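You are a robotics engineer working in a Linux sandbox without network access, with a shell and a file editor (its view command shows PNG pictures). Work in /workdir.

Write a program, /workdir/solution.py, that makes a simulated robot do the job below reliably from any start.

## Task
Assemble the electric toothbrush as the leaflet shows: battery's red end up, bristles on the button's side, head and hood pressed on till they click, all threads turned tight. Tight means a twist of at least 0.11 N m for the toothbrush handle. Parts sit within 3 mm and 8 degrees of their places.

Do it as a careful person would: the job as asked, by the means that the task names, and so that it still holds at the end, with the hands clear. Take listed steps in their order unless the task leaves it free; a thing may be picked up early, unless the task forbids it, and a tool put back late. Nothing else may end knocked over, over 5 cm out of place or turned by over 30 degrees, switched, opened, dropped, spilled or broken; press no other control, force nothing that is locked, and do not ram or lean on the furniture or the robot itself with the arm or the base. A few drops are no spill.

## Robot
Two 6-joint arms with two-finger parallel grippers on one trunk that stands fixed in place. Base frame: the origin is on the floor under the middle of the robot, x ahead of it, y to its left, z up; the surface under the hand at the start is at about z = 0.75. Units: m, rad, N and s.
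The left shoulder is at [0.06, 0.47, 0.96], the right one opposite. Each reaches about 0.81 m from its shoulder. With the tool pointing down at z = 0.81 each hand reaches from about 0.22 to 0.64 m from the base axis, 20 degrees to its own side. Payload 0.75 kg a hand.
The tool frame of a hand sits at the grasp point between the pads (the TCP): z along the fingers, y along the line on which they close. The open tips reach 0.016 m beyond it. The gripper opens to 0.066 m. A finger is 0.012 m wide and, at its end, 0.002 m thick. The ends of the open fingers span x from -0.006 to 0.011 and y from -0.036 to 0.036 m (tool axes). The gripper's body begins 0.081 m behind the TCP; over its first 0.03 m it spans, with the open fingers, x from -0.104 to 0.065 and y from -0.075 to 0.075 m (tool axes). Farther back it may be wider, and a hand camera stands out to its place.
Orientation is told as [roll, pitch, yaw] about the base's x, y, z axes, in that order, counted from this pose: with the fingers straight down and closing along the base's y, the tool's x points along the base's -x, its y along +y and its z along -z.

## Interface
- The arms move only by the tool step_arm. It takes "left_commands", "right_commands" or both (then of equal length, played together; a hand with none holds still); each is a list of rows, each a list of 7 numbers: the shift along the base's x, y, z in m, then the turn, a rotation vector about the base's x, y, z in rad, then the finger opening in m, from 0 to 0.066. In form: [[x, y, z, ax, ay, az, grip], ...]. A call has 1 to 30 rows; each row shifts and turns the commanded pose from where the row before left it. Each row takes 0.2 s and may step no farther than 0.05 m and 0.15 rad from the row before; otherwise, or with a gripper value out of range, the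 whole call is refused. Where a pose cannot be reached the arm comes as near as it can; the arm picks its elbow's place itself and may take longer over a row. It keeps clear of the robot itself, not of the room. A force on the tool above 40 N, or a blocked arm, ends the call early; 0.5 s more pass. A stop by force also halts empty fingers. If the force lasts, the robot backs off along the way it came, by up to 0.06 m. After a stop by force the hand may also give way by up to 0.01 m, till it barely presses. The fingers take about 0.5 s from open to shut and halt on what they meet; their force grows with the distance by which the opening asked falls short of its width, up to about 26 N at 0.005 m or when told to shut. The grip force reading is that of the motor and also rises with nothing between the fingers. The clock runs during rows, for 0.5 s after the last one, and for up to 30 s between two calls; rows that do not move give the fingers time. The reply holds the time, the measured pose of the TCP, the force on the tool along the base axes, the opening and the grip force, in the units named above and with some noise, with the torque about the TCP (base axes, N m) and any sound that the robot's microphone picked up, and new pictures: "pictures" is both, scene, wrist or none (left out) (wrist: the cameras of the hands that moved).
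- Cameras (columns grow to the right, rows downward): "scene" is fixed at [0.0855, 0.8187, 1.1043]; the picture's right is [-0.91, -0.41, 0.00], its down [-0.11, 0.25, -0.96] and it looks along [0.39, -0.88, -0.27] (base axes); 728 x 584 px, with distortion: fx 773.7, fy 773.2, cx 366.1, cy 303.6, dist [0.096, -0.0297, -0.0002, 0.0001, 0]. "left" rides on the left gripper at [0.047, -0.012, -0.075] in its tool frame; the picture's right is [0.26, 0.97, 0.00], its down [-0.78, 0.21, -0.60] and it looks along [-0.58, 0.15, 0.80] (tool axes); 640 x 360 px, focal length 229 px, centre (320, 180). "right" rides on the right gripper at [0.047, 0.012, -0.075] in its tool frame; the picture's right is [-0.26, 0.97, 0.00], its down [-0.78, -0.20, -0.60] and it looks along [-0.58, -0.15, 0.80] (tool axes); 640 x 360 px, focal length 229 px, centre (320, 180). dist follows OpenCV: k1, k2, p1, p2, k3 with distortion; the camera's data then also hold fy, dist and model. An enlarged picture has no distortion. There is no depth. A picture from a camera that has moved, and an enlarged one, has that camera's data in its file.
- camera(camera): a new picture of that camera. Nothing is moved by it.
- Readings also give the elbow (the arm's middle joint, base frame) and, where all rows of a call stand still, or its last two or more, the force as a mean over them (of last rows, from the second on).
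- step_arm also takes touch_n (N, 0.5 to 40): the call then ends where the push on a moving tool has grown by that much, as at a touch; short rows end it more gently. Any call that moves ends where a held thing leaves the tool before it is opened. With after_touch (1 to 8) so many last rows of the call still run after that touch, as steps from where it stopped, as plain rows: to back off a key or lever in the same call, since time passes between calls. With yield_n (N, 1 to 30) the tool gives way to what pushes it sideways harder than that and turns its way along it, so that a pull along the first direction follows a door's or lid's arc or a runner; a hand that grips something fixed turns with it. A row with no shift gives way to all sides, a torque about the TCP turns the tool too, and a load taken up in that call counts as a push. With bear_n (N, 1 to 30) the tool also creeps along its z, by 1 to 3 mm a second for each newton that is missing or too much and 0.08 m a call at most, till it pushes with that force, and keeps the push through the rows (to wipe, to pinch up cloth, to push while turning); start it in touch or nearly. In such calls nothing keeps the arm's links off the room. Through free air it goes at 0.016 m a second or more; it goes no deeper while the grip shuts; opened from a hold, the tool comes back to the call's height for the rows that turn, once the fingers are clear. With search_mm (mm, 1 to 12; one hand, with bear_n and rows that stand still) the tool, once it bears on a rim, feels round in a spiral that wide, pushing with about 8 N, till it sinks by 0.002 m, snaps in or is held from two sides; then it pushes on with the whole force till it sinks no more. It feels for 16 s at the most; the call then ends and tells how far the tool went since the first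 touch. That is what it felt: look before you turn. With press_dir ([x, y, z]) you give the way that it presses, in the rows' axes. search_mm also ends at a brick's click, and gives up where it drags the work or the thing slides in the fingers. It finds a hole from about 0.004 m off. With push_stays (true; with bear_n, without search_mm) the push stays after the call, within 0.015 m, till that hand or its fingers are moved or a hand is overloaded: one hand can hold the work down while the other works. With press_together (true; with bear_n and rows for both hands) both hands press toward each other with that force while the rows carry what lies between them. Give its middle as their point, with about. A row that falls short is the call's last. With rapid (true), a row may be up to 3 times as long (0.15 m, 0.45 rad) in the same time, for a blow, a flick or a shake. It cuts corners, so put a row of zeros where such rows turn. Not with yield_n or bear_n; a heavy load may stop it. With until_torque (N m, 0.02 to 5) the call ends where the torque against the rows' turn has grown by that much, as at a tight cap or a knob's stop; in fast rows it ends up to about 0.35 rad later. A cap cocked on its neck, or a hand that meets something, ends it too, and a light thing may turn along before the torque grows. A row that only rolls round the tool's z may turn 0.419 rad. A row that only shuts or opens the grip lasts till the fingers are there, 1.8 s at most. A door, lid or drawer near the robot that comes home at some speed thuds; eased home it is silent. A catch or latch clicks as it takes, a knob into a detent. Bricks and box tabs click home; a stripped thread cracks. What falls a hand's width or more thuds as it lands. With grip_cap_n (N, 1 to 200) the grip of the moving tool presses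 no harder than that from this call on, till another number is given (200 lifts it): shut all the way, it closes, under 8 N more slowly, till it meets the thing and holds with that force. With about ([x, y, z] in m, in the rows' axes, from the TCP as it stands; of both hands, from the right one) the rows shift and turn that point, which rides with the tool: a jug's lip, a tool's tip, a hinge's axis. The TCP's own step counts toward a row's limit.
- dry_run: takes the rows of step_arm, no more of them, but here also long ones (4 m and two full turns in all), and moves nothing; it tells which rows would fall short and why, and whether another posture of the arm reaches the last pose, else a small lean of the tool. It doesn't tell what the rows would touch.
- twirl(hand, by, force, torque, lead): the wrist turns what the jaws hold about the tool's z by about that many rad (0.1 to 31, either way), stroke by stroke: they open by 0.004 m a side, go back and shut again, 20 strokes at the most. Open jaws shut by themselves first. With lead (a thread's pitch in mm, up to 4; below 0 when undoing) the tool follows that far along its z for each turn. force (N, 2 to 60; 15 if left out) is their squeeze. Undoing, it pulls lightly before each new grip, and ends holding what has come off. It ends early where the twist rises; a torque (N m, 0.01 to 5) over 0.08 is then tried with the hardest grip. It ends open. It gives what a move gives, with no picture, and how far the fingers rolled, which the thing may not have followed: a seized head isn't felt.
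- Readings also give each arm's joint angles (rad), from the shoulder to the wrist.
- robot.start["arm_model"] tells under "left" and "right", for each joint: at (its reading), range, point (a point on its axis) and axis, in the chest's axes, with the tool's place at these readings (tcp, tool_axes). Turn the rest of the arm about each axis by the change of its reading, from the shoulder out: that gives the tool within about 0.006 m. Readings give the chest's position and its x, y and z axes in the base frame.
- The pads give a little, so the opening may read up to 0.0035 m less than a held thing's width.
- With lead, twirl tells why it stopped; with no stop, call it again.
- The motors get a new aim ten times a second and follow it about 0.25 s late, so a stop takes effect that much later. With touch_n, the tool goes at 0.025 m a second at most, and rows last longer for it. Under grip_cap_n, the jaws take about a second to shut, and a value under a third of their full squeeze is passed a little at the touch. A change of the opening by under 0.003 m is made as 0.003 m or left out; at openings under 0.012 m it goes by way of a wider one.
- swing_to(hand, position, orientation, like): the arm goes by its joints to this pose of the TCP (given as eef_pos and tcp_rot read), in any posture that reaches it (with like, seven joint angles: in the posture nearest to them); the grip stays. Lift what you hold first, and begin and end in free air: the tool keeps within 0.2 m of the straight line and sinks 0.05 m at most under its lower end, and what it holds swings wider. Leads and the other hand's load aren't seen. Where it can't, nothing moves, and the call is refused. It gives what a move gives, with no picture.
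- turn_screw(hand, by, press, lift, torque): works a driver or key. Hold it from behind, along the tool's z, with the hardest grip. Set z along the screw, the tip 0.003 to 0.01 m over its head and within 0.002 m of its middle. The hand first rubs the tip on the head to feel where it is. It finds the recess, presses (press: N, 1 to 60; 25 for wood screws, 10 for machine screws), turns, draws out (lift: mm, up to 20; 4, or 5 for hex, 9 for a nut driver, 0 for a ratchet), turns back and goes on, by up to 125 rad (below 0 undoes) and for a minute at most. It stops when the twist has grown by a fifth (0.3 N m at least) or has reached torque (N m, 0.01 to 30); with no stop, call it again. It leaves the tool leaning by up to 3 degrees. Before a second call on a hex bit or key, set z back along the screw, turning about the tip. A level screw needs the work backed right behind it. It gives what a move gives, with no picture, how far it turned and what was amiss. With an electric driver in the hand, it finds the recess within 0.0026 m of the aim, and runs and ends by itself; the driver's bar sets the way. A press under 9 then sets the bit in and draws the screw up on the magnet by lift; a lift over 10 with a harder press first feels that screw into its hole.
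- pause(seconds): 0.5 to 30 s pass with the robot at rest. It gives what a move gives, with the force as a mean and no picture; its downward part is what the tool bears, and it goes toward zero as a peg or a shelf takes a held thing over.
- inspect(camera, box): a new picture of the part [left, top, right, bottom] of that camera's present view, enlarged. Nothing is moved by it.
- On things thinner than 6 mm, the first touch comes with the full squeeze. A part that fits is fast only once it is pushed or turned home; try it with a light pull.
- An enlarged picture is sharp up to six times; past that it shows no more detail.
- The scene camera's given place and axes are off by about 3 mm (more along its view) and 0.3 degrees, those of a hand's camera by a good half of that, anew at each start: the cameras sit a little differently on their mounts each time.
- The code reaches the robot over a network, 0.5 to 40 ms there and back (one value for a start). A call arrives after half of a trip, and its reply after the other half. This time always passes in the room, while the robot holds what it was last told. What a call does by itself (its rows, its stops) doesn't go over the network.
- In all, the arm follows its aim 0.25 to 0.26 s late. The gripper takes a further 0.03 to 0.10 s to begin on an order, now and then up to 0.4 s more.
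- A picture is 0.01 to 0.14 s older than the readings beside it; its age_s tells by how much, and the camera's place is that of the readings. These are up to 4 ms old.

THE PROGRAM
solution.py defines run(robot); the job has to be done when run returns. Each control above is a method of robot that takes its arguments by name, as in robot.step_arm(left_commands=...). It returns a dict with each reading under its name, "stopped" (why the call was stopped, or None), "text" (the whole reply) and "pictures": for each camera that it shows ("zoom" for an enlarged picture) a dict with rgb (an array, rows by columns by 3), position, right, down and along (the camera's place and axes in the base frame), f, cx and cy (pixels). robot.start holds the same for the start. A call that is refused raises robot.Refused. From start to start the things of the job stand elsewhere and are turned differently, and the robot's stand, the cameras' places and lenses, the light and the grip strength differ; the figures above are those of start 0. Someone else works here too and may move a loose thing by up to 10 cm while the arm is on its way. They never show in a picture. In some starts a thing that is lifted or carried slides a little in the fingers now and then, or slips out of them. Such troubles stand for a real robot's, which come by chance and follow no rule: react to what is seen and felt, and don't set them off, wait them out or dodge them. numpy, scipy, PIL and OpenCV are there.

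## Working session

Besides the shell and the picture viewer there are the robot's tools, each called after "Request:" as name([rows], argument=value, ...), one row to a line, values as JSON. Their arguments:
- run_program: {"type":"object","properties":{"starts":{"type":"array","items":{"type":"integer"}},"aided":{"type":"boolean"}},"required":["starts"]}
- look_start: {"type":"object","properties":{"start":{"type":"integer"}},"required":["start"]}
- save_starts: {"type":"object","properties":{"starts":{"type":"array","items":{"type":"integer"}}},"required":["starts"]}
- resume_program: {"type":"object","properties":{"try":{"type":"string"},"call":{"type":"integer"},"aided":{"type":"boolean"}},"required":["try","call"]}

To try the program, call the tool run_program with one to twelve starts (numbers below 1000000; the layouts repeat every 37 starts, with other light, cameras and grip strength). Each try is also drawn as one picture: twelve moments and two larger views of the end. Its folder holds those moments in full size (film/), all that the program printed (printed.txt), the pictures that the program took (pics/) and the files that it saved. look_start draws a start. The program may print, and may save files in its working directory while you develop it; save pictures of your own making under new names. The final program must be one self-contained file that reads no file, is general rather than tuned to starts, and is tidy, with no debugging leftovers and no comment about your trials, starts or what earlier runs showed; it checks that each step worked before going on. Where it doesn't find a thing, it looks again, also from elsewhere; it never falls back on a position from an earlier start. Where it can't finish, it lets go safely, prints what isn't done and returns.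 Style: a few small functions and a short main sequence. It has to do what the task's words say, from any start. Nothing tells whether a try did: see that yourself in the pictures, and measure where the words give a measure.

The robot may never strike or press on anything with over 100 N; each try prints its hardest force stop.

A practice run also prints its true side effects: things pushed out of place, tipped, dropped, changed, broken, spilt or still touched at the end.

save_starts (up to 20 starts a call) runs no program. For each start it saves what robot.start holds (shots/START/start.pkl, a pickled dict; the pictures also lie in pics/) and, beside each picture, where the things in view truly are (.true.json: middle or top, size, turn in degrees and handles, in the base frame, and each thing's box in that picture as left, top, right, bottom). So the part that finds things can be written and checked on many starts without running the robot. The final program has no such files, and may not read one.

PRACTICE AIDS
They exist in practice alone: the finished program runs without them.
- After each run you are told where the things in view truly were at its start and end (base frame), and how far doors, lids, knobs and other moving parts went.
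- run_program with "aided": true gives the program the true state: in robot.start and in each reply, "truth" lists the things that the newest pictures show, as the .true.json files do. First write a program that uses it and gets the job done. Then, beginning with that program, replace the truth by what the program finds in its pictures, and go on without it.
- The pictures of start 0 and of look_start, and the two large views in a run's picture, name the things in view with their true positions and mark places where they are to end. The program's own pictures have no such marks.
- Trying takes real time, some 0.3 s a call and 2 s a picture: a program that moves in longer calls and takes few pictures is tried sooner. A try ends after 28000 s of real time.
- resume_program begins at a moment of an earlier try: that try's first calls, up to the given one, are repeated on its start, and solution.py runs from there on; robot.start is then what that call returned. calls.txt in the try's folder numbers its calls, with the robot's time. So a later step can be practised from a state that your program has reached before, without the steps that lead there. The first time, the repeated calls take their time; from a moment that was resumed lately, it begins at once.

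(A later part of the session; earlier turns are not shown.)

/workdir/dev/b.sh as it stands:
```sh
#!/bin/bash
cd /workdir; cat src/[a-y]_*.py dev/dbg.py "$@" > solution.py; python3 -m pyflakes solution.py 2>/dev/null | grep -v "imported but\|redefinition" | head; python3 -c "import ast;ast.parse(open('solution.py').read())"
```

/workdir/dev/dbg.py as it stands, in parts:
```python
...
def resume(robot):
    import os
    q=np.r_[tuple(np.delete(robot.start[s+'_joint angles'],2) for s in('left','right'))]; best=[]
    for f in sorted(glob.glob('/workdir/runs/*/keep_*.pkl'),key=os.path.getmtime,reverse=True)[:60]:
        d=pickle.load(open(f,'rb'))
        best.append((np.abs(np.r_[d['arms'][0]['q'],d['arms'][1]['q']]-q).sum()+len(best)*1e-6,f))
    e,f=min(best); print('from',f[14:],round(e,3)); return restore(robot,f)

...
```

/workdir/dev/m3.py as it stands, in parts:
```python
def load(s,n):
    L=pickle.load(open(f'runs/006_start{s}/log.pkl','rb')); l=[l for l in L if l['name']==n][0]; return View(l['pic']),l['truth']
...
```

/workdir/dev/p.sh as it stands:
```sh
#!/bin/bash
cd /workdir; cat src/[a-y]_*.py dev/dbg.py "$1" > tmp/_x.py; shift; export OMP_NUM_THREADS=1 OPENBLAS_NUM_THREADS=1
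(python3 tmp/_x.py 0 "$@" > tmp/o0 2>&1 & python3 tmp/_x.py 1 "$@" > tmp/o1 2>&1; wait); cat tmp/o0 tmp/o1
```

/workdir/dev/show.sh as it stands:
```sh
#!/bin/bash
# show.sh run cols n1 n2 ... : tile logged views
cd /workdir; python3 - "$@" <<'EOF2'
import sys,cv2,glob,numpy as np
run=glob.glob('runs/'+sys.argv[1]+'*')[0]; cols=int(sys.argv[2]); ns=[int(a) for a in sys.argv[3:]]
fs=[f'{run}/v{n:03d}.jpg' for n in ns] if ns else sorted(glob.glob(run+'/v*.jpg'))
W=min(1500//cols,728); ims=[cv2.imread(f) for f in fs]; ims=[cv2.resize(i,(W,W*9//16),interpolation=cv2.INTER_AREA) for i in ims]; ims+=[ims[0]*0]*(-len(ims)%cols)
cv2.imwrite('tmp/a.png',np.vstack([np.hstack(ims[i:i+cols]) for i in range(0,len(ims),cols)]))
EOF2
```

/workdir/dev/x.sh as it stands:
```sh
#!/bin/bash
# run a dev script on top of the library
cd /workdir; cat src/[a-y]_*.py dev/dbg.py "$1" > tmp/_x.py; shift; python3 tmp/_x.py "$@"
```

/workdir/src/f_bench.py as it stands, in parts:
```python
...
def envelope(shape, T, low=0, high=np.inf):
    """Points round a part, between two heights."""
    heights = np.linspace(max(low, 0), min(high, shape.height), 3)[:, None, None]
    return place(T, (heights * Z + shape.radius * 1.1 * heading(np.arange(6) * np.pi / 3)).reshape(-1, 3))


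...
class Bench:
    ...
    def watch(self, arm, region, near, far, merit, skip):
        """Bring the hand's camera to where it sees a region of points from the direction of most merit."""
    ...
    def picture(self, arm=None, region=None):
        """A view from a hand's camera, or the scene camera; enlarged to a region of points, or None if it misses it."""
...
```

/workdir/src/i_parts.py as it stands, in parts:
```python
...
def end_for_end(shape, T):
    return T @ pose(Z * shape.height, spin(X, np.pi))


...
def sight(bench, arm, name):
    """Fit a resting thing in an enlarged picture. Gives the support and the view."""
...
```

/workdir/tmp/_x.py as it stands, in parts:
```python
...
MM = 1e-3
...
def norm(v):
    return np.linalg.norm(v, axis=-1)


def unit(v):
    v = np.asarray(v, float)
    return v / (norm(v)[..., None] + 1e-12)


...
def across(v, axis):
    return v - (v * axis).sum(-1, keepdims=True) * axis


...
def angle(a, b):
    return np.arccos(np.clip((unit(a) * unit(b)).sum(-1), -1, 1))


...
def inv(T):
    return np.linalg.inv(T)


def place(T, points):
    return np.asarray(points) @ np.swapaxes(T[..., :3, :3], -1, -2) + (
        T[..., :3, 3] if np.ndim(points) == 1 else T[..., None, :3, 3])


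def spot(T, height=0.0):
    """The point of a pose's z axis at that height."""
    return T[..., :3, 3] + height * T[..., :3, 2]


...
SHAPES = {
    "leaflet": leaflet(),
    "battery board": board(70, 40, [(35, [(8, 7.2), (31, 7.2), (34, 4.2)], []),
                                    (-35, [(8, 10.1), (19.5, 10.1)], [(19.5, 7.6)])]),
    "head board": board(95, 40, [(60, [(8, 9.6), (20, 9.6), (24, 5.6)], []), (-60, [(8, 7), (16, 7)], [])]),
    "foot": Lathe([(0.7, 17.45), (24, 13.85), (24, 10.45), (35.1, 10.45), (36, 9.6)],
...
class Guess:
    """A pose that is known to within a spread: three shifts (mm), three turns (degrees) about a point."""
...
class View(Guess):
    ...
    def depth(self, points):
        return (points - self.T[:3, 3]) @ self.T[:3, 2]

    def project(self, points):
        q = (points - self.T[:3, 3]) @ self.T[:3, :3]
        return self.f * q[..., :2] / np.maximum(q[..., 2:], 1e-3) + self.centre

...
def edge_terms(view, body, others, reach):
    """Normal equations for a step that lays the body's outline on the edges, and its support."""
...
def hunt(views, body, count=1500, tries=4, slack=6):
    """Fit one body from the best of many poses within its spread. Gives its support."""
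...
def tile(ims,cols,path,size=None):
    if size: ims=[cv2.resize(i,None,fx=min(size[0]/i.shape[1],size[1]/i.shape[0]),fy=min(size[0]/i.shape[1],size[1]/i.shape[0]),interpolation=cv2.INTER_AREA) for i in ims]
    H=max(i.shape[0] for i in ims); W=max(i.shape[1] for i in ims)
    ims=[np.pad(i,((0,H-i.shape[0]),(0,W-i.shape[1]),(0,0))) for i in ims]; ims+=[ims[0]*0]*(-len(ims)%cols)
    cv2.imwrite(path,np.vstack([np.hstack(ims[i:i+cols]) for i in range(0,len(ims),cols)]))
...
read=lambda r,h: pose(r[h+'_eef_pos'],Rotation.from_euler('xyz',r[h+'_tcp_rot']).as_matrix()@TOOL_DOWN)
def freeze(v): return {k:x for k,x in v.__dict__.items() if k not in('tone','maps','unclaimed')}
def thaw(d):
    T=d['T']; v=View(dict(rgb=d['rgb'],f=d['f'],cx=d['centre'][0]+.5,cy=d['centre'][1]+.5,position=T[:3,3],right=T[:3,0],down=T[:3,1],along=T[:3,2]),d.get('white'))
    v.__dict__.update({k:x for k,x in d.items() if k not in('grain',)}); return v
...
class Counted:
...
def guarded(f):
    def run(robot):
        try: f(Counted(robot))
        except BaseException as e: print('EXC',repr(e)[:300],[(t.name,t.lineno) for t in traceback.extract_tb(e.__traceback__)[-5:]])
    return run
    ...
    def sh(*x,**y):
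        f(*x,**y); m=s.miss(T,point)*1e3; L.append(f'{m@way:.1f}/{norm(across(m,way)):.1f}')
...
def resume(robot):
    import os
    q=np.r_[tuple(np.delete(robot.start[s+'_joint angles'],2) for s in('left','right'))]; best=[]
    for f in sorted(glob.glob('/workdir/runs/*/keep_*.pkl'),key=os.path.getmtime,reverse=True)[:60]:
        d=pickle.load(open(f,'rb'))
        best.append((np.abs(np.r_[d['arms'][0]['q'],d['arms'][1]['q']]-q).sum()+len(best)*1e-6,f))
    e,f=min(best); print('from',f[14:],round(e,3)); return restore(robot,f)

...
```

```bash
cd /workdir && grep -v "adv " runs/053_start125/log.txt | awk '/grip battery/{n++} n<2' | cut -c1-250; echo; grep -v "adv " runs/053_start127/log.txt | awk '/s1 @/{exit} 1' | grep -E "ring|AT|hood" | cut -c1-250;  grep -v "adv " runs/053_start127/log.txt | awk '/MISHAP @409/{p=1} /grip ring/{exit} p' | grep -E "ring|AT|hood" | cut -c1-250
```

```text
- landmark leaflet 0.42 at=[563.7,188.6,749.9]
- landmark boards [0.4, 0.41] at=[[333.3,328.3,749.5],[346.8,28.4,749.9]]
- landmark foot 0.47 at=[401.2,163.3,750.0]
- landmark leaflet 0.33 at=[561.3,185.7,750.3]
- landmark boards [0.54, 0.58] at=[[335.5,332.4,749.5],[349.1,25.2,749.8]]
- landmark foot 0.52 at=[404.7,165.4,749.7]
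- find ring 0.58 at=[339.3,84.3,769.6] axis=[0.0,-0.0,1.0]
- find battery 0.54 at=[399.8,323.7,755.4] axis=[0.99,-0.14,-0.02]
- find battery 0.27 at=[398.9,323.9,755.5] axis=[-0.99,0.13,0.03]
- find battery 0.26 at=[435.3,320.7,759.1] axis=[-0.98,0.05,-0.21]
- find battery 0.17 at=[468.2,-130.6,753.2] axis=[0.0,1.0,0.05]
- find handle 0.44 at=[455.6,379.8,761.7] axis=[0.07,1.0,-0.03]
- find handle 0.34 at=[454.0,347.1,762.7] axis=[-0.04,-1.0,0.07]
- find handle 0.25 at=[444.9,-36.5,763.9] axis=[0.41,0.91,0.0]
- find handle 0.24 at=[441.1,322.5,757.4] axis=[-0.99,0.14,0.02]
- find handle 0.23 at=[470.0,297.1,766.2] axis=[-0.21,0.97,0.11]
- find handle 0.22 at=[431.7,338.5,762.7] axis=[0.98,0.03,0.2]
- find handle 0.19 at=[400.0,316.3,766.1] axis=[-1.0,0.02,0.0]
- find handle 0.18 at=[465.0,141.1,764.8] axis=[0.95,-0.32,-0.0]
- find head 0.56 at=[349.6,25.1,789.9] axis=[0.0,-0.0,1.0]
- find head 0.27 at=[407.4,321.4,754.1] axis=[-0.98,0.22,-0.01]
- find head 0.26 at=[339.3,407.2,755.9] axis=[0.97,-0.21,-0.08]
- find head 0.25 at=[471.3,408.6,758.2] axis=[-0.12,-0.94,0.32]
- find head 0.23 at=[439.8,358.7,752.7] axis=[-0.32,-0.94,0.13]
- find head 0.23 at=[466.1,381.7,755.8] axis=[0.05,1.0,0.03]
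- find head 0.22 at=[408.1,329.0,756.5] axis=[1.0,-0.01,0.08]
- find head 0.22 at=[441.9,351.1,757.1] axis=[0.09,1.0,0.01]
- find head 0.2 at=[459.8,-63.0,755.8] axis=[0.24,0.97,0.08]
- find head 0.2 at=[462.5,-46.9,754.2] axis=[-0.17,-0.98,-0.14]
- find head 0.19 at=[351.4,402.2,751.1] axis=[-0.97,0.21,0.11]
- find hood 0.35 at=[451.9,367.3,764.2] axis=[-0.03,-1.0,-0.05]
- find hood 0.34 at=[453.5,366.8,762.0] axis=[0.07,1.0,0.01]
- find hood 0.33 at=[439.8,-47.6,762.7] axis=[0.46,0.89,-0.02]
- find hood 0.32 at=[439.5,-48.3,762.7] axis=[-0.46,-0.89,0.02]
- find hood 0.22 at=[418.4,339.2,761.2] axis=[-0.99,0.09,-0.08]
- find hood 0.2 at=[419.3,333.2,757.2] axis=[0.99,-0.09,0.05]
- find hood 0.17 at=[416.8,316.9,760.3] axis=[-0.99,0.11,-0.09]
- find hood 0.15 at=[420.2,188.8,761.1] axis=[-0.56,-0.81,-0.16]
0 sight ring [0.75]
1 sight battery [0.58]
2 sight handle [0.65]
- respin  [0.67, 0.52] by=0.0
3 sight head [0.67]
4 sight hood [0.34, 0.35, 0.3]
5 ends hood [0.35, 0.34]
6 sight hood [0.3, 0.3, 0.3]
7 ends hood [0.35, 0.34]
8 sight hood [0.27, 0.28, 0.28]
9 ends hood [0.35, 0.34]
10 sight hood [0.3, 0.3, 0.3]
11 ends hood [0.35, 0.34]
12 sight hood [0.32, 0.32, 0.32]
13 sight hood [0.28, 0.27, 0.33]
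14 ends hood [0.33, 0.31]
15 sight hood [0.18, 0.19, 0.21]
16 ends hood [0.34, 0.32]
17 sight hood [0.19, 0.19, 0.29]
18 ends hood [0.34, 0.32]
19 sight hood [0.25, 0.06, 0.25]
20 ends hood [0.35, 0.33]
   TRUTH finding the parts foot[405,171,768]y-82t0 battery[402,329,757]y-99t90 ring[339,91,770]y-81t0 handle[457,385,763]y176t92 head[348,32,790]y-81t0 hood[438,-43,762]y153t90
   AT {'foot': [405, 165, 768], 'ring': [338, 84, 770], 'battery': [400, 324, 753], 'handle': [455, 380, 762], 'head': [350, 24, 790], 'hood': [439, -49, 759]}
   [s1 @75 t=123 560MB]
- site  here=[0.4,0.17,0.75] cost=0.58 best=[0.31,0.18,0.75] there=0.37
   TRUTH standing the foot foot[405,171,768]y-82t0 battery[402,329,757]y-99t90 ring[339,91,770]y-81t0 handle[457,385,763]y176t92 head[348,32,790]y-81t0 hood[438,-43,762]y153t90
   [s2 @76 t=123 560MB]
- grip battery cost=99.0 tilt=-125.0 left=1.0 take=99.0
- move handle to=[428.0,254.1,763.9] axis=[-0.87,-0.5,0.0] tilt=62.0 left=1.0
21 sight handle [0.62]
- grasp handle miss=[-0.27,-0.96,-0.93] turn=[0.3,0.02,-0.58]
- gap handle gap=26.6 force=25.6
22 load handle 0.52 change=[-0.0,-1.7,0.1,0.6,-0.8,-1.2]
- down handle miss=[0.6,0.0,2.4]
23 sight handle [0.64]

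- find ring 0.43 at=[473.6,-134.5,770.1] axis=[0.0,-0.0,1.0]
- find hood 0.51 at=[436.5,-186.9,769.2] axis=[-0.02,-1.0,0.0]
- find hood 0.5 at=[436.7,-186.2,768.8] axis=[0.01,1.0,0.01]
- find hood 0.41 at=[507.7,165.6,771.5] axis=[0.99,0.14,0.03]
- find hood 0.4 at=[506.6,166.0,772.0] axis=[-0.99,-0.13,-0.01]
- find hood 0.33 at=[524.1,-192.1,762.1] axis=[-0.01,-1.0,-0.01]
- find hood 0.32 at=[571.6,-216.6,764.0] axis=[0.02,-1.0,-0.09]
- find hood 0.21 at=[475.4,-292.6,769.4] axis=[-0.99,0.09,0.07]
- find hood 0.2 at=[475.8,-296.3,766.7] axis=[1.0,-0.05,-0.04]
0 sight ring [0.29, 0.29, 0.29]
4 sight hood [0.67]
5 ends hood [0.67, 0.52]
6 sight hood [0.51]
7 ends hood [0.59, 0.57]
8 sight hood [0.62]
9 ends hood [0.6, 0.57]
10 sight hood [0.69]
11 ends hood [0.62, 0.54]
   TRUTH finding the parts foot[484,-18,768]y-65t0 battery[421,225,757]y-99t90 ring[471,-127,770]y-90t0 handle[490,170,771]y-171t92 head[469,-187,790]y-90t0 hood[434,-180,770]y-54t90
   AT {'foot': [487, -24, 768], 'battery': [425, 221, 757], 'handle': [494, 166, 773], 'head': [473, -194, 790], 'hood': [436, -186, 772]}
   MISHAP @409 Mishap('the ring is not to be found') fit_part:2121 fetch:2088 plan_grip:1743
   TRUTH mishap foot[435,55,768]y115t0 battery[435,55,781]y-90t0 ring[471,-127,770]y-90t0 handle[435,55,828]y-43t0 head[469,-187,790]y-90t0 hood[434,-180,770]y-54t90
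- find ring 0.64 at=[472.9,-133.8,770.3] axis=[0.0,-0.0,1.0]
- find ring 0.2 at=[616.7,242.8,754.7] axis=[-0.67,-0.73,-0.15]
- find hood 0.73 at=[435.9,-185.7,769.8] axis=[-0.02,-1.0,0.0]
- find hood 0.54 at=[435.8,-184.7,770.1] axis=[0.02,1.0,0.0]
- find hood 0.35 at=[570.3,-217.6,765.9] axis=[0.04,-0.99,-0.11]
- find hood 0.25 at=[439.3,-142.7,765.6] axis=[0.11,0.98,-0.14]
- find hood 0.24 at=[434.4,45.8,792.0] axis=[0.0,0.0,1.0]
- find hood 0.2 at=[464.5,52.6,756.7] axis=[-0.99,-0.03,-0.16]
- find hood 0.17 at=[443.4,75.1,765.2] axis=[-0.22,-0.97,-0.05]
51 sight ring [0.29, 0.29, 0.29]
52 sight ring [0.42, 0.34, 0.42]
54 sight hood [0.63]
55 ends hood [0.63, 0.57]
56 sight hood [0.55]
57 ends hood [0.59, 0.55]
```

```bash
cd /workdir && bash dev/show.sh 053_start127 3 0 51 52 && cp tmp/a.png tmp/b.png; bash dev/show.sh 053_start125 3 1 4 6 8 12 13 && python3 -c "
import cv2,numpy as np
cv2.imwrite('tmp/a.png',np.vstack([cv2.imread('tmp/b.png'),cv2.imread('tmp/a.png')]))"; grep -v "adv " runs/053_start125/log.txt | grep -E "sight|ends|AT" | sed -n '20,200p' | cut -c1-60 | tr '\n' ';'
```

```text
19 sight hood [0.25, 0.06, 0.25];20 ends hood [0.35, 0.33];   AT {'foot': [405, 165, 768], 'ring': [338, 84, 770], 'bat;21 sight handle [0.62];23 sight handle [0.64];24 sight handle [0.61];26 sight handle [0.59];27 sight handle [0.61];29 sight handle [0.57];30 sight ring [0.74];31 sight battery [0.68];32 sight handle [0.66];33 sight head [0.68];34 sight hood [0.34, 0.31, 0.34];35 ends hood [0.34, 0.33];36 sight hood [0.32, 0.32, 0.32];37 ends hood [0.34, 0.33];38 sight hood [0.27, 0.29, 0.28];39 ends hood [0.34, 0.33];40 sight hood [0.32, 0.31, 0.32];41 ends hood [0.34, 0.33];42 sight hood [0.27, 0.27, 0.27];43 sight hood [0.36, 0.38, 0.41];44 ends hood [0.44, 0.41];45 sight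 hood [0.35, 0.09, 0.63];46 ends hood [0.5, 0.49];47 sight hood [0.44, 0.31, 0.38];48 ends hood [0.4, 0.37];49 sight hood [0.54];50 ends hood [0.44, 0.39];51 sight battery [0.6];53 sight battery [0.62];54 sight handle [0.59];56 sight handle [0.6];57 sight handle [0.57];59 sight handle [0.58];60 sight ring [0.73];61 sight battery [0.65];62 sight handle [0.66];63 sight head [0.7];64 sight hood [0.46, 0.4, 0.3];65 ends hood [0.44, 0.33];66 sight hood [0.35, 0.37, 0.37];67 ends hood [0.44, 0.38];68 sight hood [0.34, 0.34, 0.34];69 ends hood [0.35, 0.34];70 sight hood [0.31, 0.32, 0.32];71 ends hood [0.35, 0.34];72 sight hood [0.5];73 ends hood [0.44, 0.43];74 sight hood [0.34, 0.33, 0.34];75 ends hood [0.41, 0.4];76 sight battery [0.62];86 sight handle [0.59];106 sight foot [0.74];109 sight foot [0.73];110 sight ring [0.75];122 sight foot [0.68];123 sight foot [0.64];124 sight foot [0.73];125 sight foot [0.67];126 sight foot [0.69];127 sight foot [0.73];128 sight foot [0.69];129 sight head [0.66];139 sight hood [0.49];
```

View /workdir/tmp/a.png

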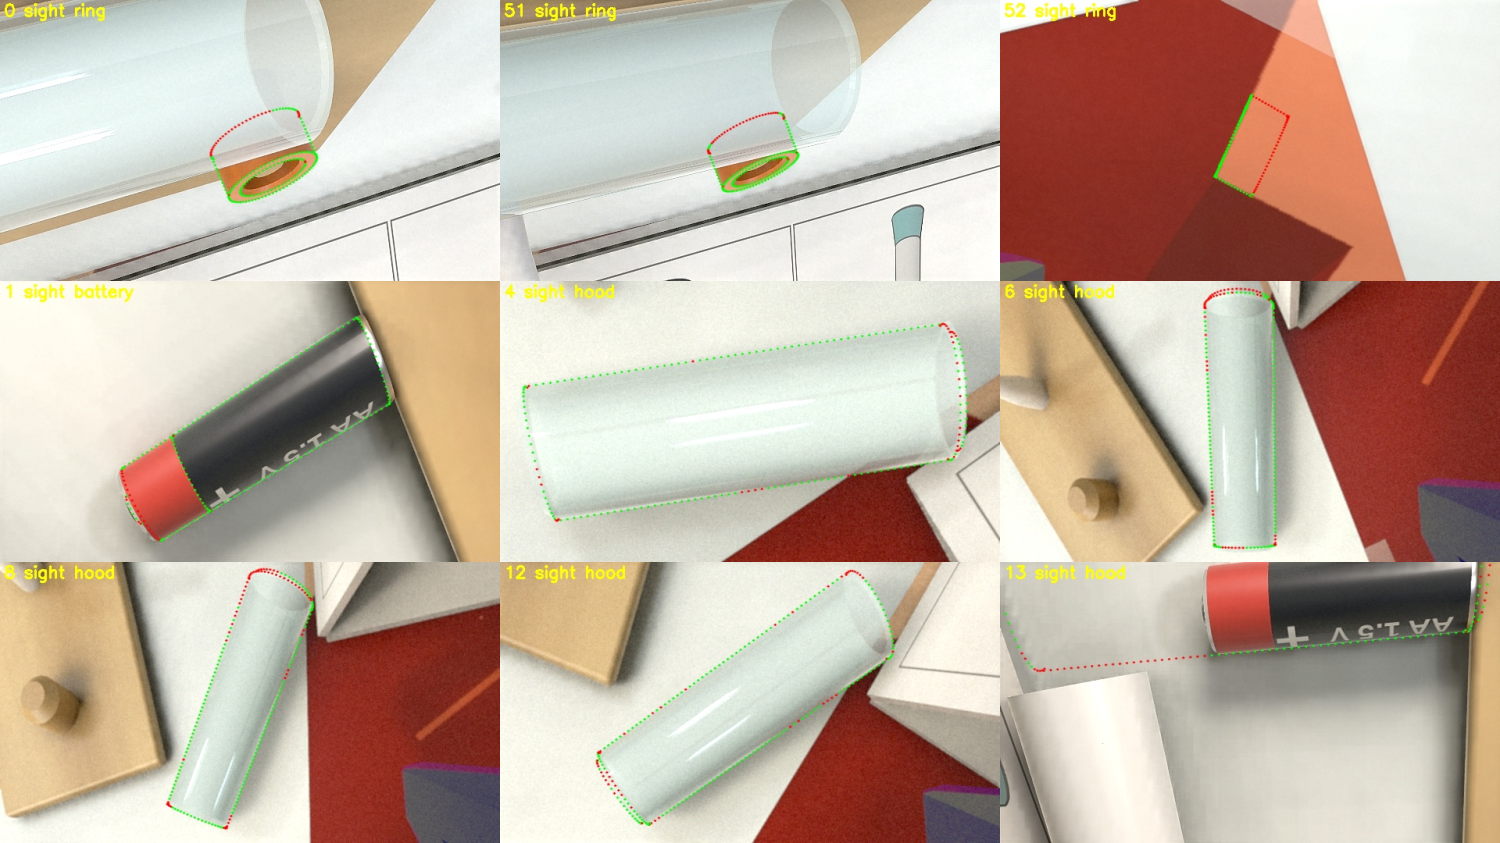

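```bash
cd /workdir && cat > dev/t27.py <<'EOF'
import re
D=[]
for run in sorted(glob.glob('runs/04[1-9]*')+glob.glob('runs/05*')):
    try: L=open(run+'/log.txt').read()
    except: continue
    for n,s in re.findall(r'(\d+) sight hood (\S+.*)',L):
        if np.max(eval(s))<.3: continue
        d,Ts=pickle.load(open(f'{run}/v{int(n):03d}.pkl','rb')); T=Ts[0][0]
        if T[2,2]<.5: D.append((run[5:].replace('start',''),int(n),d,T))
print(len(D)); pickle.dump(D,open('tmp/hoods.pkl','wb'))
ims=[]
for run,n,d,T in D[::max(1,len(D)//48)][:48]:
    v=thaw(d); c=spot(T,.042); side=unit(np.cross(T[:3,2],c-v.T[:3,3]))
    a,b=np.mgrid[-17:17:.33,-10:94:.33]*MM
    uv=v.project(spot(T)+b[...,None]*T[:3,2]+a[...,None]*side)
    im=cv2.remap(v.rgb[:,:,::-1].copy(),uv.astype(np.float32),None,cv2.INTER_LINEAR).astype(float)
    m=np.median(im[25:-25,40:-40]); im=np.clip((im-m)*3*150/m+150,0,255).astype('uint8')
    cv2.putText(im,f'{run} {n}',(2,12),0,.45,(0,0,255),1); ims.append(im)
tile(ims,4,'tmp/a.png')
EOF
bash dev/x.sh dev/t27.py
```

```text
161
```

View /workdir/tmp/a.png

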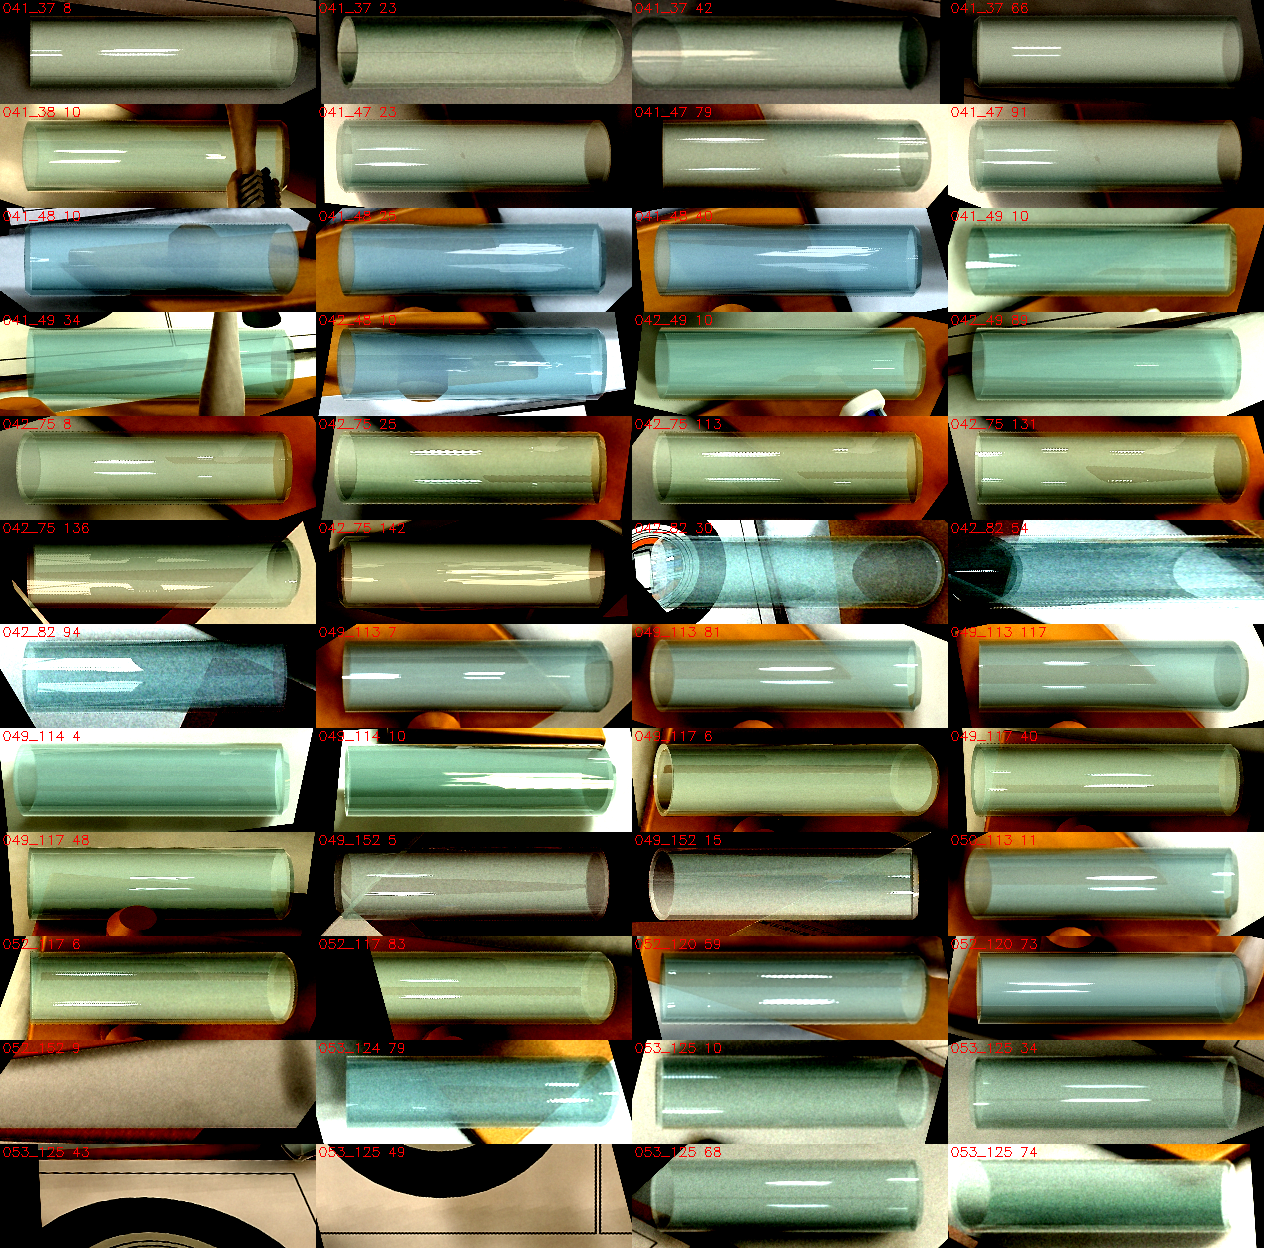

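```bash
cd /workdir && cat > dev/t28.py <<'EOF'
D=pickle.load(open('tmp/hoods.pkl','rb')); want=[('053_125',4),('053_125',8),('053_125',12),('053_125',139),('052_117',6),('049_114',4),('041_37',23),('053_124',79),('049_117',6)]
ims=[]
for run,n,d,T in D:
    if (run,n) not in want: continue
    v=thaw(d); c=spot(T,.042); side=unit(np.cross(T[:3,2],c-v.T[:3,3]))
    for z in (0,84):
        a,b=np.mgrid[-15:15:.115,z-12:z+12:.115]*MM
        uv=v.project(spot(T)+b[...,None]*T[:3,2]+a[...,None]*side)
        im=cv2.remap(cv2.GaussianBlur(v.rgb[:,:,::-1].astype(np.float32),(0,0),.8),uv.astype(np.float32),None,cv2.INTER_CUBIC)
        m=np.median(im[60:-60,50:-50],axis=(0,1)); im=np.clip((im-m)*5*150/m+128,0,255).astype('uint8')
        e=place(inv(T),v.T[:3,3]); cv2.putText(im,f'{run} {n} z{z} {np.degrees(np.arctan2(e[2]-z*MM,norm(e[:2]))):.0f}',(2,12),0,.45,(0,0,255),1); ims.append(im)
tile(ims,6,'tmp/a.png')
EOF
bash dev/x.sh dev/t28.py
```

```text
(no output)
```

View /workdir/tmp/a.png

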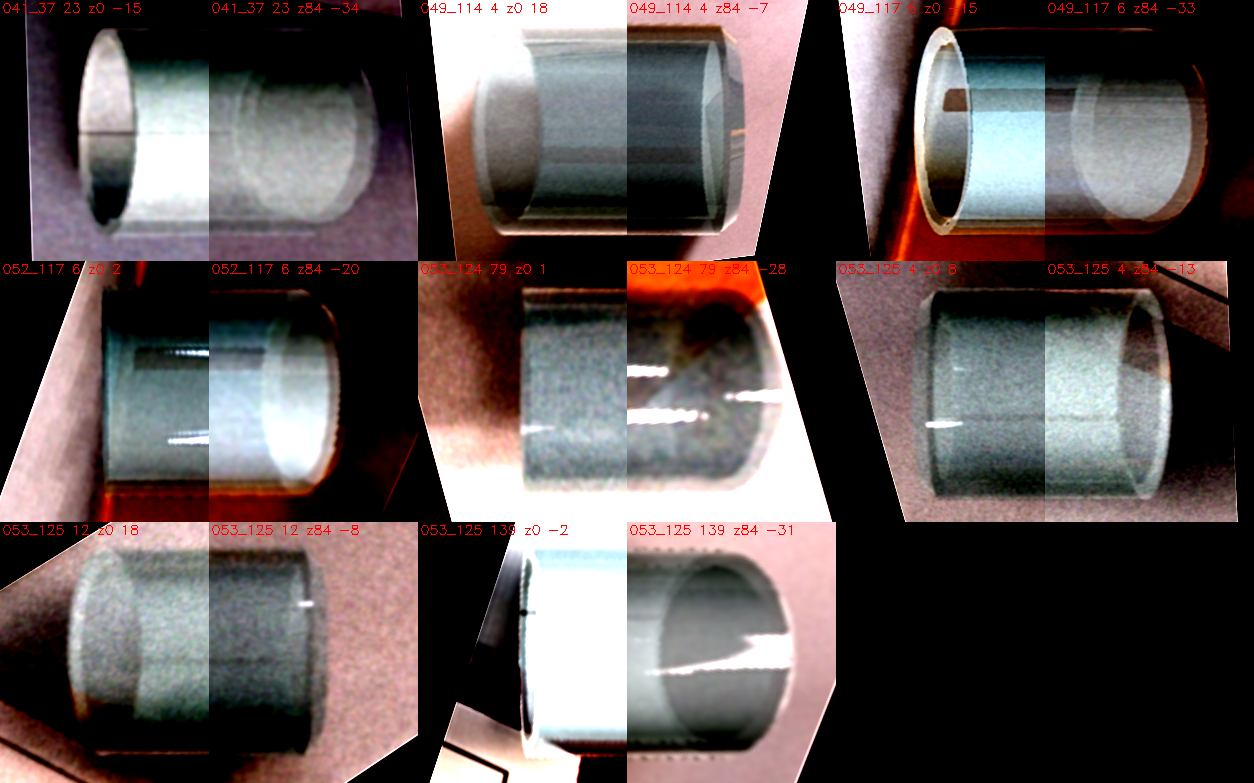

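```bash
cd /workdir && cat > dev/t29.py <<'EOF'
D=pickle.load(open('tmp/hoods.pkl','rb'))
bad={('053_125',43),('053_125',45),('053_125',47),('053_125',49),('053_125',13),('052_152',5),('052_152',7),('052_152',9)}
D=[x for x in D if (x[0],x[1]) not in bad and x[0] not in('042_82','052_152')]
class Glass(Lathe):
    def hides(s,p,e): return np.zeros(p.shape[:2],bool)
P=[(0,12),(82.4,12),(84,10.5)]
def ends(rims,gap=1.0):
    g=Glass(P,rims,gap); g.walls=[]; return g
MOD={'A':(SHAPES['hood'],SHAPES['hood']),
 'B':(Glass(P,[(0,12),(0,10.7),(82.4,12),(84,10.5),(82.4,10.7)],1.4),ends([(0,12),(0,10.7),(82.4,12),(84,10.5),(82.4,10.7)])),
 'C':(Glass(P,[(0,12),(0,10.7),(82.4,12),(84,10.5)],1.4),ends([(0,12),(0,10.7),(82.4,12),(84,10.5)]))}
out=[]
for run,n,d,T in D[int(sys.argv[1])::2]:
    row={}
    for blur in (0,1.3):
        v=thaw(d)
        if blur:
            v.tone=cv2.GaussianBlur(v.tone,(0,0),blur); v.grain=max(float(np.median(norm(np.abs(np.diff(cv2.blur(v.tone,(1,5)),axis=1)))))*2.5,.001)
        for k,(fit,sc) in MOD.items():
            r=[]
            for U in (T,end_for_end(fit,T)):
                body=Guess(U,spot(U,.042),(1,1,1.5,2,2,2),fit); hunt([v],body,300,2,4)
                body.shape=sc; w,c=edge_terms(v,body,[],2)[2]; r.append(w/(c+25))
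            row[k+str(blur)]=r
    e=place(inv(T),v.T[:3,3]); out.append((run,n,T,row,[np.degrees(np.arctan2(e[2]-z*MM,norm(e[:2]))) for z in(0,84)]))
pickle.dump(out,open(f'tmp/ends{sys.argv[1]}.pkl','wb'))
EOF
time bash dev/p.sh dev/t29.py; cat > dev/t30.py <<'EOF'
O=sorted(pickle.load(open('tmp/ends0.pkl','rb'))+pickle.load(open('tmp/ends1.pkl','rb')),key=lambda x:x[:2])
G=[]
for o in O:
    for g in G:
        if g[0][0]==o[0] and norm(spot(g[0][2],.042)-spot(o[2],.042))<.012: g.append(o); break
    else: G.append([o])
keys=list(O[0][3]); M=[]; A=[]
for g in G:
    m=np.array([[ (o[3][k][0]-o[3][k][1])*np.sign(o[2][:3,2]@g[0][2][:3,2]) for k in keys] for o in g]); m*=np.sign(m.sum())
    print(g[0][0],len(g),m.mean(0).round(3),m.min(0).round(3)); M+=list(m); A+=[o[4] for o in g]
M=np.array(M); print(keys,'\nmean',M.mean(0),'\nsd',M.std(0),'\nwrong',(M<=0).sum(0),len(M))
A=np.abs(A).min(1)
for lo,hi in((0,5),(5,10),(10,20),(20,90)): k=(A>=lo)&(A<hi); print(lo,hi,k.sum(),M[k].mean(0),(M[k]<=0).sum(0))
EOF
bash dev/x.sh dev/t30.py
```

```text
041_37 11 [0.062 0.038 0.089 0.013 0.02  0.08 ] [-0.011 -0.057 -0.036 -0.087 -0.075 -0.06 ]
041_38 2 [0.131 0.077 0.111 0.092 0.062 0.067] [0.09  0.067 0.064 0.066 0.06  0.031]
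041_47 10 [0.062 0.038 0.115 0.064 0.052 0.098] [ 0.033  0.014  0.076  0.038  0.011 -0.078]
041_48 9 [0.05  0.072 0.104 0.037 0.063 0.077] [-0.018  0.017 -0.008 -0.031  0.019 -0.007]
041_49 6 [0.093 0.087 0.145 0.102 0.061 0.179] [0.065 0.047 0.049 0.059 0.035 0.047]
042_48 3 [0.055 0.075 0.149 0.058 0.043 0.112] [0.033 0.039 0.092 0.032 0.031 0.085]
042_49 4 [0.107 0.108 0.167 0.082 0.086 0.183] [0.089 0.064 0.122 0.06  0.039 0.12 ]
042_49 3 [0.071 0.05  0.149 0.117 0.059 0.109] [0.019 0.013 0.022 0.032 0.007 0.024]
042_75 10 [0.066 0.078 0.106 0.079 0.065 0.091] [0.028 0.012 0.027 0.029 0.002 0.021]
042_75 7 [0.056 0.037 0.099 0.04  0.026 0.087] [ 0.042  0.02  -0.075  0.018  0.013 -0.037]
049_113 10 [0.081 0.03  0.079 0.071 0.028 0.089] [ 0.035  0.009 -0.017 -0.023 -0.103 -0.056]
049_114 5 [0.066 0.031 0.093 0.024 0.055 0.062] [ 0.008 -0.011 -0.003 -0.107 -0.007  0.03 ]
049_117 10 [0.1   0.091 0.174 0.1   0.075 0.131] [0.036 0.026 0.132 0.029 0.031 0.084]
049_152 6 [0.107 0.088 0.113 0.097 0.065 0.087] [ 0.083 -0.005  0.079  0.073 -0.016  0.057]
050_113 2 [0.085 0.032 0.089 0.057 0.037 0.092] [0.08  0.021 0.073 0.034 0.028 0.082]
052_117 5 [0.1   0.086 0.176 0.081 0.065 0.144] [0.05  0.03  0.117 0.014 0.024 0.094]
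052_120 6 [0.084 0.063 0.17  0.073 0.068 0.125] [0.051 0.028 0.06  0.015 0.011 0.007]
053_124 3 [0.063 0.045 0.155 0.051 0.043 0.097] [0.041 0.042 0.122 0.027 0.038 0.079]
053_125 12 [0.009 0.013 0.026 0.015 0.016 0.021] [-0.021 -0.04  -0.029 -0.009 -0.031 -0.026]
053_125 2 [0.041 0.039 0.009 0.039 0.014 0.033] [0.018 0.006 0.002 0.024 0.008 0.012]
053_126 3 [0.079 0.065 0.081 0.089 0.036 0.071] [ 0.03   0.025 -0.03   0.065 -0.045 -0.061]
053_127 7 [0.051 0.074 0.122 0.074 0.068 0.083] [-0.011  0.001  0.06   0.033 -0.06  -0.008]
053_127 8 [0.033 0.052 0.094 0.024 0.022 0.066] [ 0.015  0.003  0.046  0.005 -0.023 -0.024]
['A0', 'B0', 'C0', 'A1.3', 'B1.3', 'C1.3'] 
mean [0.067 0.057 0.11  0.06  0.048 0.092] 
sd [0.041 0.044 0.07  0.049 0.044 0.071] 
wrong [ 7  6 10 12 14 14] 144
0 5 56 [0.063 0.053 0.118 0.052 0.032 0.105] [3 1 5 6 7 7]
5 10 56 [0.062 0.054 0.099 0.061 0.054 0.081] [2 4 3 4 5 5]
10 20 32 [0.082 0.069 0.117 0.07  0.064 0.09 ] [2 1 2 2 2 2]
20 90 0 [nan nan nan nan nan nan] [0 0 0 0 0 0]
real	1m32.875s
user	2m26.026s
sys	0m4.803s
/workdir/tmp/_x.py:2374: RuntimeWarning: Mean of empty slice.
  for lo,hi in((0,5),(5,10),(10,20),(20,90)): k=(A>=lo)&(A<hi); print(lo,hi,k.sum(),M[k].mean(0),(M[k]<=0).sum(0))
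numpy/_core/_methods.py:136: RuntimeWarning: invalid value encountered in divide
  ret = um.true_divide(
```

```bash
cd /workdir && cat dev/f2.py; cat > dev/f3.py <<'EOF'
def go(robot):
    b=resume(robot); name='hood'; sh=SHAPES[name]; out=[]
    arm=b.arms[1]; views=[]
    for k in range(8):
        T=b.at[name]; before=[v.T[:3,3]-spot(T) for v in views]
        near=(.16,.24) if k%2 else (.125,.16)
        b.watch(arm,envelope(sh,T),*near,lambda d: 2.5*norm(across(unit(d),T[:3,2]))**2+np.min([angle(d,x) for x in before]+[0*d[:,0]+.8],0),[name])
        s,view=sight(b,arm,name); views.append(view); T=b.at[name]
        C=[b.picture(arm,envelope(sh,T,h-4*MM,h+4*MM)) for h in (0,sh.height)]
        out.append((T,freeze(view),[c and freeze(c) for c in C]))
        pickle.dump(out,open('ends.pkl','wb'))
run=guarded(go)
EOF
bash dev/b.sh dev/f3.py; ls runs/053_start125/*.pkl | grep keep; sed -n 73,77p runs/053_start125/calls.txt | cut -c1-100
```

```text
def main(robot):
    bench=resume(robot); bench.total=0; steps(bench,bench.step)
run=guarded(main)
runs/053_start125/keep_battery_brought.pkl
runs/053_start125/keep_battery_held.pkl
runs/053_start125/keep_both.pkl
runs/053_start125/keep_handle_brought.pkl
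runs/053_start125/keep_handle_held.pkl
runs/053_start125/keep_head_brought.pkl
runs/053_start125/keep_head_held.pkl
runs/053_start125/keep_hood_brought.pkl
runs/053_start125/keep_hood_held.pkl
runs/053_start125/keep_m196.pkl
runs/053_start125/keep_m384.pkl
runs/053_start125/keep_ring_brought.pkl
runs/053_start125/keep_ring_held.pkl
runs/053_start125/keep_s1.pkl
runs/053_start125/keep_s2.pkl
runs/053_start125/keep_s3.pkl
runs/053_start125/keep_s4.pkl
runs/053_start125/keep_s5.pkl
runs/053_start125/keep_s6.pkl
runs/053_start125/keep_s7.pkl
runs/053_start125/keep_s8.pkl
73 135.8 s swing_to
74 135.9 s inspect
75 137.0 s camera
76 137.1 s camera
77 146.6 s step_arm
```

Request:
resume_program(try="053_start125", call=75, aided=true)

```text
start 125: the program ran to its end; ended at 158 s after 32 calls; force stops 0; side effects: none; picture: runs/054_start125/film.png
truly, at the start (base frame, m): toothbrush foot middle [0.405, 0.171, 0.768], turned -82.0 degrees; toothbrush battery middle [0.402, 0.329, 0.757], turned -99.0 degrees; colour ring middle [0.339, 0.091, 0.77], turned -81.0 degrees; toothbrush handle middle [0.457, 0.385, 0.763], turned 176.0 degrees; brush head middle [0.348, 0.032, 0.79], turned -81.0 degrees; toothbrush hood middle [0.438, -0.043, 0.762], turned 153.0 degrees; brush head board middle [0.348, 0.032, 0.762], turned -81.0 degrees; battery board middle [0.337, 0.338, 0.767], turned -98.0 degrees; toothbrush leaflet middle [0.565, 0.19, 0.883], turned -90.0 degrees; crumpled tissue middle [0.622, 0.519, 0.757], its own corners [[0.555, 0.532, 0.76], [0.608, 0.455, 0.758], [0.688, 0.499, 0.756], [0.653, 0.586, 0.755]], 74% lying open; hand soap pump middle [0.726, 0.014, 0.937], slid to -0.0 (shut 0.0, open 0.013); hand soap bottle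 collar middle [0.734, 0.007, 0.836], turned -132.0 degrees; hand soap bottle middle [0.734, 0.007, 0.828], turned -132.0 degrees; round cap middle [0.733, 0.101, 0.829], turned -82.0 degrees
truly, at the end (base frame, m): toothbrush foot middle [0.405, 0.171, 0.768], turned -82.0 degrees; toothbrush battery middle [0.402, 0.329, 0.757], turned -99.0 degrees; colour ring middle [0.339, 0.091, 0.77], turned -81.0 degrees; toothbrush handle middle [0.457, 0.385, 0.763], turned 176.0 degrees; brush head middle [0.348, 0.032, 0.79], turned -81.0 degrees; toothbrush hood middle [0.438, -0.043, 0.762], turned 153.0 degrees; battery board middle [0.337, 0.338, 0.767], turned -98.0 degrees; toothbrush leaflet middle [0.565, 0.19, 0.883], turned -90.0 degrees; brush head board middle [0.348, 0.032, 0.762], turned -81.0 degrees; hand soap pump middle [0.726, 0.014, 0.937], slid to -0.0 (shut 0.0, open 0.013); hand soap bottle collar middle [0.734, 0.007, 0.836], turned -132.0 degrees; hand soap bottle middle [0.734, 0.007, 0.828], turned -132.0 degrees; crumpled tissue middle [0.622, 0.519, 0.757], its own corners [[0.555, 0.532, 0.76], [0.608, 0.455, 0.758], [0.688, 0.499, 0.756], [0.653, 0.586, 0.755]], 74% lying open; round cap middle [0.733, 0.101, 0.829], turned -82.0 degrees; cooling lotion bottle middle [0.733, 0.101, 0.788], turned -82.0 degrees; saline bottle middle [0.727, 0.135, 0.787], turned -90.0 degrees
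truly, parts that move: hand soap pump slides from 0 (shut) to 13 (open) mm: -0 at the start, -0 to -0 on the way, -0 at the end; laptop lid turns from 0 (shut) to 135 (open) degrees: -0 at the start, -0 to -0 on the way, -0 at the end
from 053_start125/keep_m196.pkl 5.276
```

```bash
cd /workdir && sed -i 's/reverse=True)\[:60\]/reverse=True)[:200]/' dev/dbg.py; cat > dev/t31.py <<'EOF'
O=pickle.load(open('runs/054_start125/ends.pkl','rb')); ims=[]
class Glass(Lathe):
    def hides(s,p,e): return np.zeros(p.shape[:2],bool)
P=[(0,12),(82.4,12),(84,10.5)]
G=Glass(P,[(0,12),(0,10.7),(82.4,12),(84,10.5)],.7); G2=Glass(P,[(0,12),(0,10.7),(82.4,12),(84,10.5),(82.4,10.7)],.7)
for T,d,C in O:
    v=thaw(d); row=[]
    if T[1,2]>0: T=end_for_end(G,T); C=C[::-1]
    C=[thaw(c) for c in C]
    for c in C: c.T=v.T@inv(v.expected)@c.T
    for c,z in zip(C,(0,84)):
        im=cv2.GaussianBlur(c.rgb[:,:,::-1].astype(np.float32),(0,0),1.2); u=c.project(spot(T,z*MM)); im=cv2.getRectSubPix(im,(340,340),tuple(map(float,u)))
        m=np.median(im[100:-100,100:-100],axis=(0,1)); im=np.clip((im-m)*4*150/m+128,0,255).astype('uint8'); e=place(inv(T),v.T[:3,3])
        cv2.putText(im,f'z{z} {np.degrees(np.arctan2(e[2]-z*MM,norm(e[:2]))):.0f} {c.f/c.depth(spot(T,z*MM))/1e3:.1f}',(2,22),0,.7,(0,0,255),2); ims.append(im)
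    for shape in (SHAPES['hood'],G,G2):
        for V in ([v],C):
            r=[np.mean([hunt([c],Guess(U,spot(T,z*MM),(.7,.7,.7,1,1,1),shape),300,3,5) for c,z in zip(V,(42,) if len(V)==1 else (0,84))]) for U in (T,end_for_end(G,T))]
            row.append(r[0]-r[1])
    print(np.round(row,3),round(v.grain,4),round(C[0].grain,4),round(v.support,2))
tile(ims,6,'tmp/a.png',(250,250))
EOF
bash dev/x.sh dev/t31.py
```

```text
[ 0.005 -0.006  0.023  0.011 -0.003 -0.063] 0.0083 0.0086 0.23
[-0.005  0.003  0.006 -0.001  0.004 -0.014] 0.0092 0.0096 0.31
[-0.02  -0.007 -0.023 -0.024 -0.022 -0.001] 0.0088 0.0082 0.24
[-0.027 -0.008 -0.012 -0.012 -0.016 -0.009] 0.0084 0.0084 0.24
[ 0.004 -0.024 -0.017 -0.08   0.01  -0.095] 0.0085 0.0084 0.28
[-0.008  0.007  0.005  0.007 -0.006 -0.009] 0.0084 0.0089 0.25
[-0.002 -0.048 -0.01  -0.    -0.014 -0.005] 0.0079 0.0087 0.26
[-0.021  0.05  -0.032 -0.006 -0.01  -0.015] 0.0086 0.0096 0.31
```

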